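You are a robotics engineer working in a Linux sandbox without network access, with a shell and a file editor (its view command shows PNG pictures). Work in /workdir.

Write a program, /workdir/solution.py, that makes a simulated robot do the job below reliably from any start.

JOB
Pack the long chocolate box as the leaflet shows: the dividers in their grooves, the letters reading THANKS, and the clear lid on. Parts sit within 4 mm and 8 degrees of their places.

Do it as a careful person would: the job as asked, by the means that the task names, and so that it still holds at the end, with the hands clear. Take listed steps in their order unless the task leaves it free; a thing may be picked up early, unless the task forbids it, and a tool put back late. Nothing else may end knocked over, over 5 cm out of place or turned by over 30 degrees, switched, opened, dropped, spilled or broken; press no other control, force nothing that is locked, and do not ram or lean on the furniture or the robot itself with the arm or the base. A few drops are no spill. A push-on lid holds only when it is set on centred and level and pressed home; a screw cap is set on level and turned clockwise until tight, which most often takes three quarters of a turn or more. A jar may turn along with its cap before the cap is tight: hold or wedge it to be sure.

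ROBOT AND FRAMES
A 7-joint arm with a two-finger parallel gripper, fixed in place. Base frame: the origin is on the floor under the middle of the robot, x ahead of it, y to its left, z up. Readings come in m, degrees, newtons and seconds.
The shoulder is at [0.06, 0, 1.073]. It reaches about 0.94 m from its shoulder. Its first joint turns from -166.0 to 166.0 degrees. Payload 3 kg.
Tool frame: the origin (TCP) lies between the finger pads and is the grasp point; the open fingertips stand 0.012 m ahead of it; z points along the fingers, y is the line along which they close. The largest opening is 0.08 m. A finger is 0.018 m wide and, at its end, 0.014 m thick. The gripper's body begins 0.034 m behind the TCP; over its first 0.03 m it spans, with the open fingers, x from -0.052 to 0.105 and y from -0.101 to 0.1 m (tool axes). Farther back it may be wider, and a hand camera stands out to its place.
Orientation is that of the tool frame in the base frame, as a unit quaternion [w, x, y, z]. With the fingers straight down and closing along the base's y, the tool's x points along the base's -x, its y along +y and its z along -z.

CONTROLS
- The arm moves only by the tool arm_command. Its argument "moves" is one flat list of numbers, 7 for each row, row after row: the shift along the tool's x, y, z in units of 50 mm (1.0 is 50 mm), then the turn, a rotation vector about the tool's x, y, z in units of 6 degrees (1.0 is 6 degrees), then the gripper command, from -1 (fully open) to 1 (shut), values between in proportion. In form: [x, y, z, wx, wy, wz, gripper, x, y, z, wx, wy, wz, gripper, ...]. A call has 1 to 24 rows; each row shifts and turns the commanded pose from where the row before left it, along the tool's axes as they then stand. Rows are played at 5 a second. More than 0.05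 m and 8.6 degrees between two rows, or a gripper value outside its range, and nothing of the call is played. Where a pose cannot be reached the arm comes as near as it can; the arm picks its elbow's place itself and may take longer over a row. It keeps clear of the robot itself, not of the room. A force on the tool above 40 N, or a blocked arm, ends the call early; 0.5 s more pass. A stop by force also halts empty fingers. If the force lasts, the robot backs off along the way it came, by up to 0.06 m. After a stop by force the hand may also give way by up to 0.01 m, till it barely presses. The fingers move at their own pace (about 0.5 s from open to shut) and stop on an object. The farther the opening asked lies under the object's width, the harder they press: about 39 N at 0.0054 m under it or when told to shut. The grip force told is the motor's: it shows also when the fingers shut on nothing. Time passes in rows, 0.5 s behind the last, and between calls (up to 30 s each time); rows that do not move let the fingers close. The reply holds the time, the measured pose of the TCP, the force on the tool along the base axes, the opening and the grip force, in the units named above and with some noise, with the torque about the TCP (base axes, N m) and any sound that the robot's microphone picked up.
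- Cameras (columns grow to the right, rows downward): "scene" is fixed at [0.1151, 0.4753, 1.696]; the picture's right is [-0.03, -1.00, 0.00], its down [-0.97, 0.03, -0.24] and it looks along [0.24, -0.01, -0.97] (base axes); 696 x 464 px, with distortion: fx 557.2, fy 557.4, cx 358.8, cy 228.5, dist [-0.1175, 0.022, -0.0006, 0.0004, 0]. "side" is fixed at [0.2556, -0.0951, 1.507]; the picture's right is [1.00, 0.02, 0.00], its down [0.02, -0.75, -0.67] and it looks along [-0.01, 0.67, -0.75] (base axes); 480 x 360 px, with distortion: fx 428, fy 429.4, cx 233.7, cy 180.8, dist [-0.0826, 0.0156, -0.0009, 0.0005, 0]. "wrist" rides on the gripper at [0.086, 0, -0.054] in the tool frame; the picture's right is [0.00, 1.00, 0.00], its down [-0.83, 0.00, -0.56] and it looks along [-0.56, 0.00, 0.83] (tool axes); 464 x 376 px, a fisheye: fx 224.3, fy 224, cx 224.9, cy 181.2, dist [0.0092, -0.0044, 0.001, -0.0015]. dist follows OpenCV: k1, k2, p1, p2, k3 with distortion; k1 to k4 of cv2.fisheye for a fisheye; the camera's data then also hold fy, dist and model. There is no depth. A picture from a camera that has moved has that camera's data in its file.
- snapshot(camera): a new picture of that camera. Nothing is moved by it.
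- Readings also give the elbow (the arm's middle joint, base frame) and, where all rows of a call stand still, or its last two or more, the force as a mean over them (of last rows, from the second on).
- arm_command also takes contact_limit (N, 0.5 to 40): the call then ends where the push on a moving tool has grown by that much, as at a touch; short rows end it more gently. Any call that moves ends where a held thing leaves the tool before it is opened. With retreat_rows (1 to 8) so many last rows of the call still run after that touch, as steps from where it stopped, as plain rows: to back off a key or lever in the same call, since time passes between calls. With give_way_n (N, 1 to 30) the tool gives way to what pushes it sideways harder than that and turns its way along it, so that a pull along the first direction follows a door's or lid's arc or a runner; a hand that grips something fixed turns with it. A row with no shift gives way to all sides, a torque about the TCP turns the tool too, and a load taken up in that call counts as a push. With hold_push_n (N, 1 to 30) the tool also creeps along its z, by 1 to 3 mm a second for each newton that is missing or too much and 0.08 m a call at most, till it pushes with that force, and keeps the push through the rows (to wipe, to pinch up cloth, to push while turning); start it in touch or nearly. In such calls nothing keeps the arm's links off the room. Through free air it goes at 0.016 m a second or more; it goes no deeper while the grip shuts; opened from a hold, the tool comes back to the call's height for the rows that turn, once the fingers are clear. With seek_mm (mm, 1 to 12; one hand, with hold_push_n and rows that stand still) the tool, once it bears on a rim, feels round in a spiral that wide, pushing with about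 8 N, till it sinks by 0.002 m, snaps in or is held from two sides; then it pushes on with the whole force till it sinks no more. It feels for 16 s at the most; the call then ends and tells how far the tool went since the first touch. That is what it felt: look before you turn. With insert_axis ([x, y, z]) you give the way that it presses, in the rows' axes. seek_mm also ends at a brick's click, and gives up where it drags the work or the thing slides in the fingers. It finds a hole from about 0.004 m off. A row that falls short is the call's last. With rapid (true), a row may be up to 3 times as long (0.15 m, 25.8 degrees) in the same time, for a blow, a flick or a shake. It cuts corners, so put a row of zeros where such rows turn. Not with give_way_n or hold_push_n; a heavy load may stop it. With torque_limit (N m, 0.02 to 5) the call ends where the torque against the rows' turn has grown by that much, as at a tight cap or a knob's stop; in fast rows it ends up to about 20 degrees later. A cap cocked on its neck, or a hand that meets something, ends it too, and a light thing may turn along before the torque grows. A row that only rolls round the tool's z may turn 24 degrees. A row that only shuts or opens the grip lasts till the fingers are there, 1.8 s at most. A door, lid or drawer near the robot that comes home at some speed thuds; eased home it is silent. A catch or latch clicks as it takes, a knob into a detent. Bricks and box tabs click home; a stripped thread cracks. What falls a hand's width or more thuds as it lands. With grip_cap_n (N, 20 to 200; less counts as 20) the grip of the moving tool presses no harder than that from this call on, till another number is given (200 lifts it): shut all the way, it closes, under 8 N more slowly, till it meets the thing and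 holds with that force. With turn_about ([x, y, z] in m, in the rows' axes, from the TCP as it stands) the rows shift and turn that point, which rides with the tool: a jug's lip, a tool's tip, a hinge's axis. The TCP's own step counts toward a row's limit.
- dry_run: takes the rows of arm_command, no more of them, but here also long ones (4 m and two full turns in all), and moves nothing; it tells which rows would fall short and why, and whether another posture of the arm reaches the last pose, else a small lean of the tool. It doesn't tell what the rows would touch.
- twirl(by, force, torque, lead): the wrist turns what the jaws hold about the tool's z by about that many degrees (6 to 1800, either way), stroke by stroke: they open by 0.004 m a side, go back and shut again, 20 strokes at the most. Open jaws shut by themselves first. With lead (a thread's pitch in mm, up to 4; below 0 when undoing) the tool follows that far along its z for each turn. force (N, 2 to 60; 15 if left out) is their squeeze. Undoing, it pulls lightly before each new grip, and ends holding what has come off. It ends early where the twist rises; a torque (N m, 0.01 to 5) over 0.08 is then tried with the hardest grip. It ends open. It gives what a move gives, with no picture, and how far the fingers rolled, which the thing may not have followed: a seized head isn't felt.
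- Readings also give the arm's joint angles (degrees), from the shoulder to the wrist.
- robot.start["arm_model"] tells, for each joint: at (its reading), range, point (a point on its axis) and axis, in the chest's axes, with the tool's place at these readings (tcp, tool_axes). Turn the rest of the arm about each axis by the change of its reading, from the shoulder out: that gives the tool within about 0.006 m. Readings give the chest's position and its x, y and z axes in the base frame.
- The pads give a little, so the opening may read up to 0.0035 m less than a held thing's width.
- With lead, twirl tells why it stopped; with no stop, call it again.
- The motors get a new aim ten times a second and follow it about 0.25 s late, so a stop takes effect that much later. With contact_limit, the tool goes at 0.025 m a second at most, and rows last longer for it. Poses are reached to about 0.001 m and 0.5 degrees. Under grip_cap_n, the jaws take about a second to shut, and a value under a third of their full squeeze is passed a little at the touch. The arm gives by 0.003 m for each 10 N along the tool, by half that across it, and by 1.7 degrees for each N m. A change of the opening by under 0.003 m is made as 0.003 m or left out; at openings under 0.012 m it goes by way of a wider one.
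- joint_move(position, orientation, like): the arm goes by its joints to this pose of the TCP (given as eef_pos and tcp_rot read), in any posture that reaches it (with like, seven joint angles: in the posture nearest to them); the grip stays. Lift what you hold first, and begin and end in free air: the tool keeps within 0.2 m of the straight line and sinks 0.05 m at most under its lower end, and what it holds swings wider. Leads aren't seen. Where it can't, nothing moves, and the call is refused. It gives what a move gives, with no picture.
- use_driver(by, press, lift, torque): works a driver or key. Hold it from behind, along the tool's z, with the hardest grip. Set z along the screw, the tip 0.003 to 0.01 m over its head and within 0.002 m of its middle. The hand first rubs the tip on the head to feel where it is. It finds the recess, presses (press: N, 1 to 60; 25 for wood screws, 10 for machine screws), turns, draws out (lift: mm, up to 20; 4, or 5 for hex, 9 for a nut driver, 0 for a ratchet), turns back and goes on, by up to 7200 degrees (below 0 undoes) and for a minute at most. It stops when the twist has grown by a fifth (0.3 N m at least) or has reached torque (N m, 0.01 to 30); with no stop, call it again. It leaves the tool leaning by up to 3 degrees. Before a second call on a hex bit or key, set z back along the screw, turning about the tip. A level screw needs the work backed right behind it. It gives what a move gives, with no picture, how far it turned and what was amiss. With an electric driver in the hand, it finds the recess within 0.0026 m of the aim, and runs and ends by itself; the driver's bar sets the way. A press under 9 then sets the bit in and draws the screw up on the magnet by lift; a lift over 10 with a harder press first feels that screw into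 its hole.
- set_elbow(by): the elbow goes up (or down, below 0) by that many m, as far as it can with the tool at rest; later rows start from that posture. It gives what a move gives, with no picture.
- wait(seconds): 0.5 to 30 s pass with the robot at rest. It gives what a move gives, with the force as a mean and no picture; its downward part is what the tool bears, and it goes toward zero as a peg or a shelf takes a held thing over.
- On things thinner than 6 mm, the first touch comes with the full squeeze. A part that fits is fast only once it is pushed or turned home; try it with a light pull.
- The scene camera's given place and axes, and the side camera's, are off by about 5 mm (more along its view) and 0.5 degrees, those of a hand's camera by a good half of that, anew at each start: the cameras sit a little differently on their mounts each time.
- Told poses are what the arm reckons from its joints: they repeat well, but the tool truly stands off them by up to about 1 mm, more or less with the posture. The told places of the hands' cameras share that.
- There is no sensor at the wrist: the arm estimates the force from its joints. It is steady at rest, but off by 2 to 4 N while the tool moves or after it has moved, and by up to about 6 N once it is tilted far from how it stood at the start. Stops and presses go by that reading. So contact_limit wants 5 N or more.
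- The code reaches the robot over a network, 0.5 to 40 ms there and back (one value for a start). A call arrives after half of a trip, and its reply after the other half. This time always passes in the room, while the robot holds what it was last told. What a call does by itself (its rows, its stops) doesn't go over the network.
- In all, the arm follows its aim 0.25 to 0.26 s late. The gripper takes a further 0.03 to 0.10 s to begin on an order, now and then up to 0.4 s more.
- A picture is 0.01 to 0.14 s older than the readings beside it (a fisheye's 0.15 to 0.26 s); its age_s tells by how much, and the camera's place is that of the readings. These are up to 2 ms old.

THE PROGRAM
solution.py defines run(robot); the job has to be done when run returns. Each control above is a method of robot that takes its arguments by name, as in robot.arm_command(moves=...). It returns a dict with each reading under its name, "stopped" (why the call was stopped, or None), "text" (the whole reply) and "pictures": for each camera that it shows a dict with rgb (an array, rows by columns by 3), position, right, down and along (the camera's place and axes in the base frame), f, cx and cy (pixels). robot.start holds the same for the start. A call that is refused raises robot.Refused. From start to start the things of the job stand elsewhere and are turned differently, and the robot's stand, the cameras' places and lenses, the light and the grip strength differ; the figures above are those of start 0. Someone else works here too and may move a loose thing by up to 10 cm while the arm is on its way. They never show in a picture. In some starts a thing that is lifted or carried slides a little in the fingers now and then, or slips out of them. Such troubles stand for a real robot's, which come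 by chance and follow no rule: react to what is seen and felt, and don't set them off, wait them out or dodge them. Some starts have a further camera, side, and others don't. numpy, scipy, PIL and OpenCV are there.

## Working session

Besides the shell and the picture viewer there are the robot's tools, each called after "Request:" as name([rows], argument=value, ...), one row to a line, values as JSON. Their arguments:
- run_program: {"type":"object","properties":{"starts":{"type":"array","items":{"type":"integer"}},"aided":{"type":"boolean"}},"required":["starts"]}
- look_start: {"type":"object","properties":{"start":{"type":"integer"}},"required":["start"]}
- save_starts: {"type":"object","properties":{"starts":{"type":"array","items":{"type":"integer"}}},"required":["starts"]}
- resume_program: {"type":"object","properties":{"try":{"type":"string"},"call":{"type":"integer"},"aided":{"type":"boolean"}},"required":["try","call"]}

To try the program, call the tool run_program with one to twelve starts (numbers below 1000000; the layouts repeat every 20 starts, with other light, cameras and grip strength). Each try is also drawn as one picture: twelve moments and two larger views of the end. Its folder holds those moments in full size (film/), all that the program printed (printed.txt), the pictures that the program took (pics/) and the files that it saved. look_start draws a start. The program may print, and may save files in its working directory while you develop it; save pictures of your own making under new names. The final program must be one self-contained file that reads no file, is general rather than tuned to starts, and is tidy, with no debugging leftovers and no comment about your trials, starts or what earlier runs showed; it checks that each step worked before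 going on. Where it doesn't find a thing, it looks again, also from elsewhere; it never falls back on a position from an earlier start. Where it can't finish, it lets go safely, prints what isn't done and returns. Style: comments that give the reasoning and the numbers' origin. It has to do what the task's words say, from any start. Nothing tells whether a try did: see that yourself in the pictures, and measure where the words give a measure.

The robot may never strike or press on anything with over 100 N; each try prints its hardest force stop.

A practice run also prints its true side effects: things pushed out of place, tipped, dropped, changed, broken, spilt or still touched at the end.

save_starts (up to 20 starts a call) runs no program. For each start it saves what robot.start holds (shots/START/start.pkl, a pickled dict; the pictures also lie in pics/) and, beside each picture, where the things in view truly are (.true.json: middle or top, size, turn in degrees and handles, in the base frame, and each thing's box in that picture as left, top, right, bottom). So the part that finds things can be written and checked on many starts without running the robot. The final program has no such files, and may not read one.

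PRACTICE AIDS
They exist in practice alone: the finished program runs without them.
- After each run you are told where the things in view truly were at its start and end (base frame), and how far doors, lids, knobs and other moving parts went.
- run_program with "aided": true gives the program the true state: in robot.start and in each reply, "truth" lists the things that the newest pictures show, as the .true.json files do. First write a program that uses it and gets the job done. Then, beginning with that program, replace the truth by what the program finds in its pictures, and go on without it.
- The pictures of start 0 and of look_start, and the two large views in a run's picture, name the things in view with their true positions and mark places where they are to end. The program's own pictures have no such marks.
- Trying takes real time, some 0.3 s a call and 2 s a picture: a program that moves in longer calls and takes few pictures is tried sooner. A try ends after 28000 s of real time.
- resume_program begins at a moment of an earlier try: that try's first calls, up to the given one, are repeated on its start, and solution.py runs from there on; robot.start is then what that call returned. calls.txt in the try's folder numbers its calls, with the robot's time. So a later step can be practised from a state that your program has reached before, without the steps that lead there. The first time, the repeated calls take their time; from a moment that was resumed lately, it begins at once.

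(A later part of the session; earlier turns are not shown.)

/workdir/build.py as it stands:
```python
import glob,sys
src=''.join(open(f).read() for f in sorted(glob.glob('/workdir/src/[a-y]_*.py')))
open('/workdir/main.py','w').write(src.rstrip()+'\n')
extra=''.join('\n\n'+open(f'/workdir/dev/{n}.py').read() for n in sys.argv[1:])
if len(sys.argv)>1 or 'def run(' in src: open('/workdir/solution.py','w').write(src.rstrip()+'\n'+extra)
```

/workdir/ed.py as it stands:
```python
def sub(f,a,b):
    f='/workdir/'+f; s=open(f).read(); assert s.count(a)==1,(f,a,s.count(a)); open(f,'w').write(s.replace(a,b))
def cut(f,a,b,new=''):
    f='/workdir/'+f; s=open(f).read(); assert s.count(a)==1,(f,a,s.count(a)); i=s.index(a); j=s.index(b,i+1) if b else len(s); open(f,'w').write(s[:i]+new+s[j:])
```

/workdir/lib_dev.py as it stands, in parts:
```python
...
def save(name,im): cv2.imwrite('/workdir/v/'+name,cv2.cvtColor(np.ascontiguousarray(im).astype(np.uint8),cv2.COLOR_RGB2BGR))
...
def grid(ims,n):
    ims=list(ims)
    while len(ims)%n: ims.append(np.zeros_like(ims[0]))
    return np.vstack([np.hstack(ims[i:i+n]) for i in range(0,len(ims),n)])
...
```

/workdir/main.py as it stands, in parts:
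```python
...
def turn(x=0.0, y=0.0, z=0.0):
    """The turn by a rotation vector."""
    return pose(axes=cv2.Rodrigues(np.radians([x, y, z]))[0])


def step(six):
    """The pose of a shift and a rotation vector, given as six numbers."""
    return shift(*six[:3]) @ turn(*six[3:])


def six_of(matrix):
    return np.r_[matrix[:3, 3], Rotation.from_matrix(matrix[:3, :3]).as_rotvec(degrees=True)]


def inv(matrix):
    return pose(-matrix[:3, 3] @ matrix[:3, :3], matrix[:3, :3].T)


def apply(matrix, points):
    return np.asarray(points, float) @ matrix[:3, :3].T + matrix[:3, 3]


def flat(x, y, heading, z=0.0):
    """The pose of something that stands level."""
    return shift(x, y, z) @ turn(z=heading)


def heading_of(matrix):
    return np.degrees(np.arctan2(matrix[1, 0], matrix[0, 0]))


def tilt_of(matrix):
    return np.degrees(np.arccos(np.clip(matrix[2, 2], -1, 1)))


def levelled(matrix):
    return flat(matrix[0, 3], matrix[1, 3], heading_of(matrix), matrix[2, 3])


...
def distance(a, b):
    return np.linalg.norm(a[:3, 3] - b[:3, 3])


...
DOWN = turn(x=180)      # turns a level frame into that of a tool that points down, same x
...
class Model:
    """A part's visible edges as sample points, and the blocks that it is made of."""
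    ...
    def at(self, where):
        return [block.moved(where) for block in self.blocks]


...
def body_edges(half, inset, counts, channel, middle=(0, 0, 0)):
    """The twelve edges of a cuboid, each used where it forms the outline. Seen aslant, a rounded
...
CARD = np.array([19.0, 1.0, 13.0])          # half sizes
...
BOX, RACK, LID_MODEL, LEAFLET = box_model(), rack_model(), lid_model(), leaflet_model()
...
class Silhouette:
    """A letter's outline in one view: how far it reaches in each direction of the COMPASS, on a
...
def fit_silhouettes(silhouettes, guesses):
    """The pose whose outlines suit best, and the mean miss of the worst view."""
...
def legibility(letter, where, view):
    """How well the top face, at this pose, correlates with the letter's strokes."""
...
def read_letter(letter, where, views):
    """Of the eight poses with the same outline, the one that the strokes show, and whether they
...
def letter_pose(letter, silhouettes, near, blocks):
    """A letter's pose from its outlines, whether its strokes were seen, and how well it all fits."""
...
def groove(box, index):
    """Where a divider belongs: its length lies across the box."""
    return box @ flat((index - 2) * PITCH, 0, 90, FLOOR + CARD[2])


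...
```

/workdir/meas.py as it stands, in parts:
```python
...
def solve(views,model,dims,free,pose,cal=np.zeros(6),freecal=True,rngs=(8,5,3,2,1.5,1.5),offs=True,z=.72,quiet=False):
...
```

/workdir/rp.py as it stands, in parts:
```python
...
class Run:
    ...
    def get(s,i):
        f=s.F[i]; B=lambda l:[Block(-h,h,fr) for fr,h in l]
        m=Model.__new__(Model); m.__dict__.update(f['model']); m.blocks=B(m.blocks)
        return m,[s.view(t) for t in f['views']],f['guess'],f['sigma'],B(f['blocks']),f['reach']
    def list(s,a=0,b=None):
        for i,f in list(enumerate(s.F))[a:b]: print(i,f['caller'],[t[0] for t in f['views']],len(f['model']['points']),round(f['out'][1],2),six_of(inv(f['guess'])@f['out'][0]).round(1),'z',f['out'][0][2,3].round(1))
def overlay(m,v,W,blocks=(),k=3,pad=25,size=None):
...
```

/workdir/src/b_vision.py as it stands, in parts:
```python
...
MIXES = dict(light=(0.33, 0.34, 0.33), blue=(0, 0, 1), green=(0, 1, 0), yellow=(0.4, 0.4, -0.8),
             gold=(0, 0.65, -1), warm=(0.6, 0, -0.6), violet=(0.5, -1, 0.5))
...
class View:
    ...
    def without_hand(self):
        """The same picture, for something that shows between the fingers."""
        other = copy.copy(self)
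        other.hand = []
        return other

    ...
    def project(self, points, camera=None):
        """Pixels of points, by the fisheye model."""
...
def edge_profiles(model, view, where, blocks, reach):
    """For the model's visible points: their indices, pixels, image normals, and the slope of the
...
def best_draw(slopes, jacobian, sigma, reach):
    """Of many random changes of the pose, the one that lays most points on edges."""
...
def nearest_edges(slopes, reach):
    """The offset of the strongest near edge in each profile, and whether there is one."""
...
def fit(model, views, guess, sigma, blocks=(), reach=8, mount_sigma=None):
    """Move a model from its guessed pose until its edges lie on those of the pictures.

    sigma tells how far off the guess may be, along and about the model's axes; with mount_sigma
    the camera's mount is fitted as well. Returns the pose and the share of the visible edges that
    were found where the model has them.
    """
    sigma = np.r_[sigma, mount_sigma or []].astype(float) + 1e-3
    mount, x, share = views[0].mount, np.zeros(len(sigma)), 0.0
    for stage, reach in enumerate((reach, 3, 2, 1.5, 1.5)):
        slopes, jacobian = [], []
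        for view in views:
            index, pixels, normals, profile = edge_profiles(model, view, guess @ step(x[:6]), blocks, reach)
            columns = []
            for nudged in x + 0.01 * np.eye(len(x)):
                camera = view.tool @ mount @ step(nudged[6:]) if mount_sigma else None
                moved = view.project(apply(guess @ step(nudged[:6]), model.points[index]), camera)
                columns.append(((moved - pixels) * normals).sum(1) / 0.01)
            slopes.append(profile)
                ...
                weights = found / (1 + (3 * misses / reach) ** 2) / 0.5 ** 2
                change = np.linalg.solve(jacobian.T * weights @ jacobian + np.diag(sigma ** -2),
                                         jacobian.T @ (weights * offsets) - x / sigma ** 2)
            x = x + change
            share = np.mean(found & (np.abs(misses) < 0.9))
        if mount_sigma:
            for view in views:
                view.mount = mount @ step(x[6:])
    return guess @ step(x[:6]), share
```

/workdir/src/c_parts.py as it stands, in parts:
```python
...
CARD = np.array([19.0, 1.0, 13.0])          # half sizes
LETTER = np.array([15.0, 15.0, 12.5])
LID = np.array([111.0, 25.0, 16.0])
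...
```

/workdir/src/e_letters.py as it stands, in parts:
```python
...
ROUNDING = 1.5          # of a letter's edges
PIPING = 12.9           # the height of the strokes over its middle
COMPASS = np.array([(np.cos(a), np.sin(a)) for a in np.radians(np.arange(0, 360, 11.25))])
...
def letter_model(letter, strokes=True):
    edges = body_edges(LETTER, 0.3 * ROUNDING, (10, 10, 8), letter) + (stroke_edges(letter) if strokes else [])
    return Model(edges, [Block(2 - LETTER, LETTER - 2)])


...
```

```bash
cd /workdir && cat > t.py <<'E'
from ed import *
# letter size
sub('src/c_parts.py','LETTER = np.array([15.0, 15.0, 12.5])','LETTER = np.array([15.0, 15.0, 12.0])')
sub('src/e_letters.py','PIPING = 12.9 ','PIPING = 12.4 ')
# swell
cut('src/b_vision.py','        slopes, jacobian = [], []','    return guess @ step(x[:6]), share','''        slopes, jacobian, soft = [], [], []
        for view in views:
            index, pixels, normals, profile = edge_profiles(model, view, guess @ step(x[:6]), blocks, reach)
            columns = []
            for nudged in x + 0.01 * np.eye(len(x)):
                camera = view.tool @ mount @ step(nudged[6:]) if mount_sigma else None
                moved = view.project(apply(guess @ step(nudged[:6]), model.points[index]), camera)
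                columns.append(((moved - pixels) * normals).sum(1) / 0.01)
            slopes.append(profile)
            jacobian.append(np.array(columns).T)
            soft += [name not in MIXES for name in model.names[index]]
        slopes, jacobian = np.vstack(slopes), np.vstack(jacobian)
        if len(slopes) < 6:
            return guess, 0.0
        if stage == 0:
            x = best_draw(slopes, jacobian, sigma, reach)
        else:
            # Blur makes the brighter side's hue spread, by some 0.7 px: one more unknown, lest
            # the size of an outline be mistaken for its distance.
            jacobian, spread, start = np.column_stack([jacobian, soft]), np.r_[sigma, 0.7], np.r_[x, 0]
            offsets, found = nearest_edges(slopes, reach)
            change = np.zeros(len(start))
            for _ in range(6):      # least squares with Cauchy weights; an edge is good to 0.5 px
                misses = offsets - jacobian @ change
                weights = found / (1 + (3 * misses / reach) ** 2) / 0.5 ** 2
                change = np.linalg.solve(jacobian.T * weights @ jacobian + np.diag(spread ** -2),
                                         jacobian.T @ (weights * offsets) - start / spread ** 2)
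            x = x + change[:-1]
            share = np.mean(found & (np.abs(misses) < 0.9))
        if mount_sigma:
            for view in views:
                view.mount = mount @ step(x[6:])
''')
E
python t.py; python build.py log; cat > t.py <<'E'
from rp import *
r=Run('011_start4')
for s in ((5,5,5,3,3,3),(.8,.7,2.5,.2,2.5,.4)):
  for i,L in ((32,'T'),(41,'H'),(34,'T'),(43,'H'),(45,'H'),(49,'H')):
    m,vs,g,_,b,_=r.get(i); v=vs[0]
    if i>41 or i==34: v.hand=v.hand[:7]
    W,sh=fit(letter_model(L),[v],g,s,b,8)
    print('  ',i,round(sh,2),six_of(inv(g)@W).round(1),W[:3,3].round(1), six_of(inv(v.tool)@W@DOWN).round(1))
ims=[]
for i in (10,25,30):
    m,vs,g,s,b,_=r.get(i); ims.append(overlay(m,vs[0],r.F[i]['out'][0],b,6,size=(520,420)))
for i in (8,23,28):
    m,vs,g,s,b,_=r.get(i); ims.append(overlay(m,vs[0].without_hand(),r.F[i]['out'][0],b,4,size=(520,420)))
save('a.png',grid(ims,3)); r.list(5,12)
E
python t.py
```

```text
   32 0.8 [-0.3 -0.1 -2.5 -2.2  0.8  0.4] [522.5 -32.4  10. ] [49.9  0.1 65.2 -1.8 -1.  -0. ]
   41 0.93 [ 0.4  0.3  1.1 -1.8  0.5  0.6] [ 396.6 -226.3   17.4] [ 46.8 -12.   59.9  -2.   -0.5  -0.7]
   34 0.84 [-1.6  0.5 -2.4 -0.  -2.6 -0.6] [319.9 245.4  59.2] [-1.1 -0.5 16.1 -0.   2.6  0.6]
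   43 0.86 [-0.5  0.3 -1.1  0.1 -0.2  0.7] [349.7 223.5  57.9] [-0.3 -0.3 15.8  0.1  0.2 -0.7]
   45 0.85 [ 3.1  0.   2.7 -0.  -2.  -0.4] [352.3 220.3  60.1] [-0.1 -0.4 15.7  0.   1.9  0.1]
   49 0.86 [ 4.  -0.3  3.  -0.3 -0.5 -1. ] [352.5 220.4  59. ] [-0.3 -0.3 15.8 -0.2  2.2  0.1]
   32 0.8 [ 0.   0.3 -1.8 -0.1  0.3 -0.3] [522.9 -32.8  10.7] [50.2 -0.2 64.4  0.3 -0.6  0.8]
   41 0.85 [ 0.4  0.7  1.  -0.   0.5  0.2] [ 396.5 -226.6   17.3] [ 46.8 -12.4  59.9  -0.2  -0.4  -0.2]
   34 0.8 [-0.6  0.4 -1.6 -0.  -1.8 -0.2] [320.6 244.6  60. ] [-0.1 -0.4 15.3 -0.   1.8  0.2]
   43 0.84 [-0.3  0.4 -1.   0.1 -0.2  0.3] [349.9 223.4  58.1] [-0.1 -0.4 15.7  0.1  0.2 -0.3]
   45 0.89 [ 1.7  0.   1.6 -0.  -2.2 -0. ] [351.2 221.1  59. ] [-1.5 -0.3 16.7 -0.   2.  -0.2]
   49 0.88 [ 2.2 -0.2  1.8 -0.1 -0.7 -0.3] [351.1 221.6  57.8] [-2.1 -0.4 17.1 -0.1  2.4 -0.6]
5 pack/attempt/calibrate [1, 2, 3, 4, 5, 6, 7] 396 0.85 [ 0.  -0.   0.1 -0.1 -0.   0. ] z 0.3
6 place_divider/fetch_divider/refit [8] 152 0.87 [ 4.9 -1.7  0.7 -0.  -0.   0.2] z -0.6
7 attempt/place_divider/refit [9] 396 0.62 [ 0.   0.4 -0.4 -0.2  0.   0.2] z -0.1
8 attempt/place_divider/check_grip [9] 26 1.0 [-1.2  0.3  0.2 -0.  -0.7  0. ] z 64.4
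9 attempt/place_divider/refit [10] 396 0.78 [ 0.9  0.2 -0.4  0.5  0.4 -0.5] z -0.4
10 pack/attempt/place_divider [10] 52 0.62 [-0.4  0.8 -0.5  2.3  2.5  0.9] z 16.1
11 place_divider/fetch_divider/refit [11] 152 1.0 [ 0.4  0.   0.1  0.  -0.   0. ] z -0.5
```

View /workdir/v/a.png

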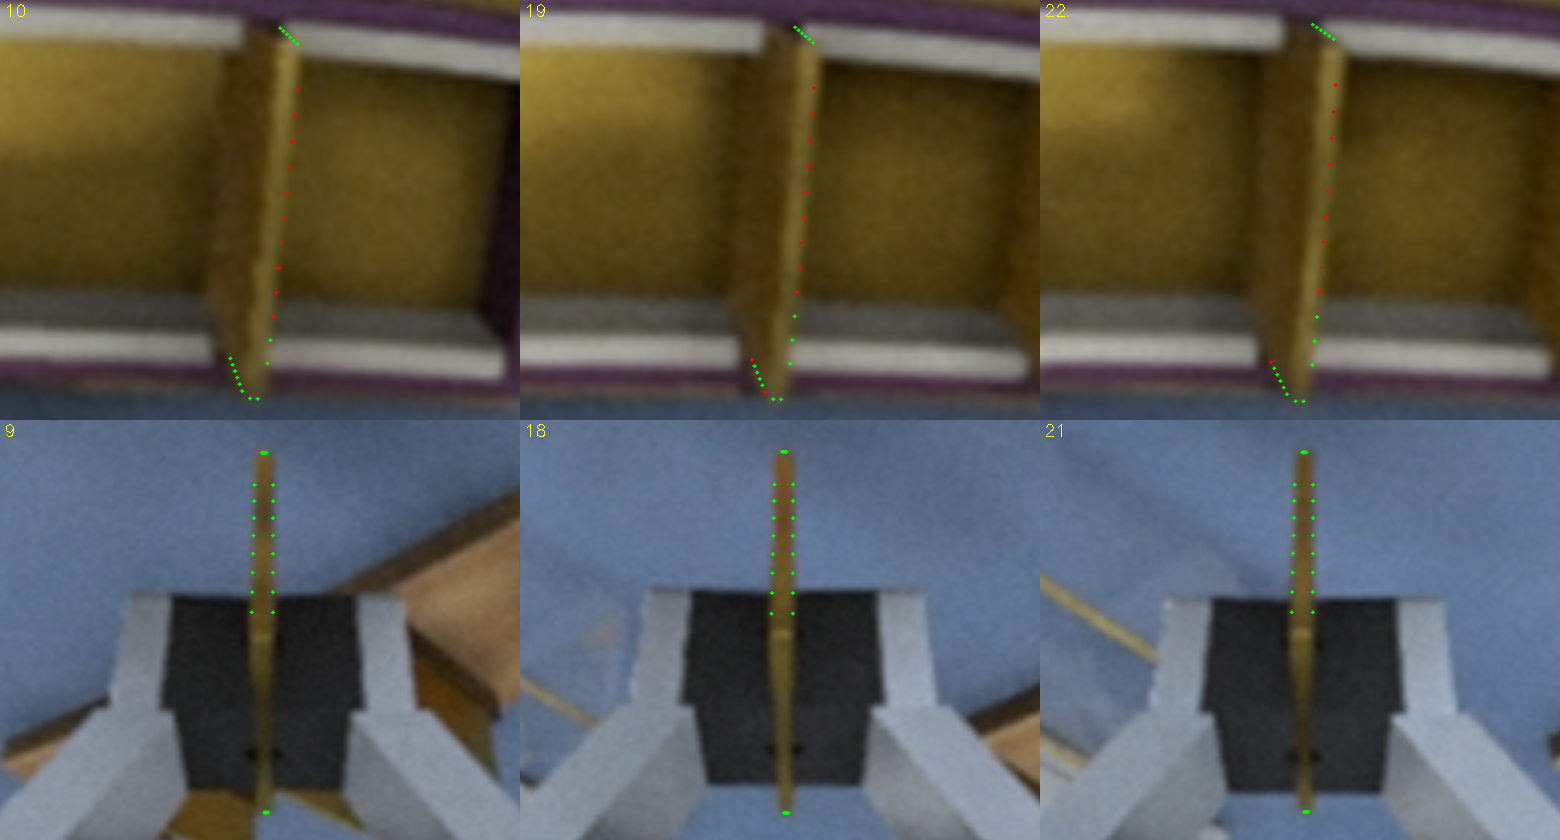

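```bash
cd /workdir && cat > t.py <<'E'
from rp import *
import time
r=Run('011_start4')
x,y,z=CARD
def cm():
    e=[]
    for s in (1,-1):
        e+=[ed for ed in body_edges((3,1,6),0,(4,3,8),'gold',(s*16,0,7)) if min(n[2] for n in ed[-2:])>=0 and min(s*n[0] for n in ed[-2:])>=0]
    return Model(e)
CM=cm()
for k,i in enumerate((9,14,19,24,29)):
    m,vs,g,s,b,_=r.get(i); box=r.F[i]['out'][0]; o=[]
    for j in range(5):
        W,sh=fit(CM,vs,groove(levelled(box),j),(1,1,1,3,3,1),BOX.at(box),4); o.append(f'{sh:.2f}')
        if j==k: d=six_of(inv(groove(box,j))@W).round(1)
    print(k,o,d)
m,vs,g,s,b,_=r.get(40)
near=np.array([396,-227,15.])
for n in range(2,6):
    S=[Silhouette(v,'H',near,b) for v in vs[:n]]
    t=time.time()
    guesses = ([flat(*near[:2], spin, 14) for spin in (0, 30, 60)]+ [flat(*near[:2], spin, 16) @ turn(x=90) for spin in (0, 45, 90, 135)])
    W,ms=fit_silhouettes(S,guesses)
    W2,rd=read_letter('H',W,vs[:n])
    print(n,W[:3,3].round(1),np.degrees(np.arccos(np.abs(W[2,:3]))).round(),ms.round(2),rd,[round(legibility('H',W2,v),2) for v in vs[:n]])
    W,rd,sh=letter_pose('H',S,near,b); print('   ',W[:3,3].round(1),tilt_of(W).round(1),heading_of(W).round(),rd,sh,time.time()-t)
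save('a.png',grid([overlay(letter_model('H'),v,W,b,4,size=(400,400)) for v in vs],4))
E
python t.py
```

```text
0 ['0.92', '0.31', '0.52', '0.42', '0.46'] [-0.2  0.9 -1.3 -0.6  6.5  0.5]
1 ['0.78', '0.81', '0.48', '0.52', '0.42'] [-0.1  1.1 -0.6  2.6  3.3  0.5]
2 ['0.96', '0.96', '0.77', '0.48', '0.52'] [-0.5  0.5 -0.9  0.9  4.3  0.4]
3 ['0.96', '0.92', '0.96', '0.81', '0.48'] [-0.6  0.3 -0.9  1.4  3.5  0.9]
4 ['0.96', '1.00', '0.96', '0.89', '0.81'] [-0.3  0.2 -0.9  0.4  1.2  1.3]
2 [ 396.2 -226.1   16. ] [75. 16. 84.] 0.83 False [0.0, 0.0]
    [ 396.5 -226.1   18.5] 93.0 72.0 False 0.625 0.5011560916900635
3 [ 397.1 -225.9   15. ] [76. 89. 14.] 0.96 True [np.float64(0.8), np.float64(0.86), np.float64(0.88)]
    [ 397.  -225.9   15.8] 14.6 -18.0 True 0.8918128654970761 0.6591994762420654
4 [ 397.2 -225.4   14.8] [72. 87. 19.] 0.79 True [np.float64(0.87), np.float64(0.89), np.float64(0.91), np.float64(0.84)]
    [ 397.1 -225.9   15.8] 14.6 -18.0 True 0.8947368421052632 0.7726671695709229
5 [ 397.3 -225.7   15. ] [72. 86. 18.] 0.84 True [np.float64(0.88), np.float64(0.91), np.float64(0.9), np.float64(0.88), np.float64(0.95)]
    [ 397.1 -226.    15.9] 14.9 162.0 True 0.8592057761732852 0.9481484889984131
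```

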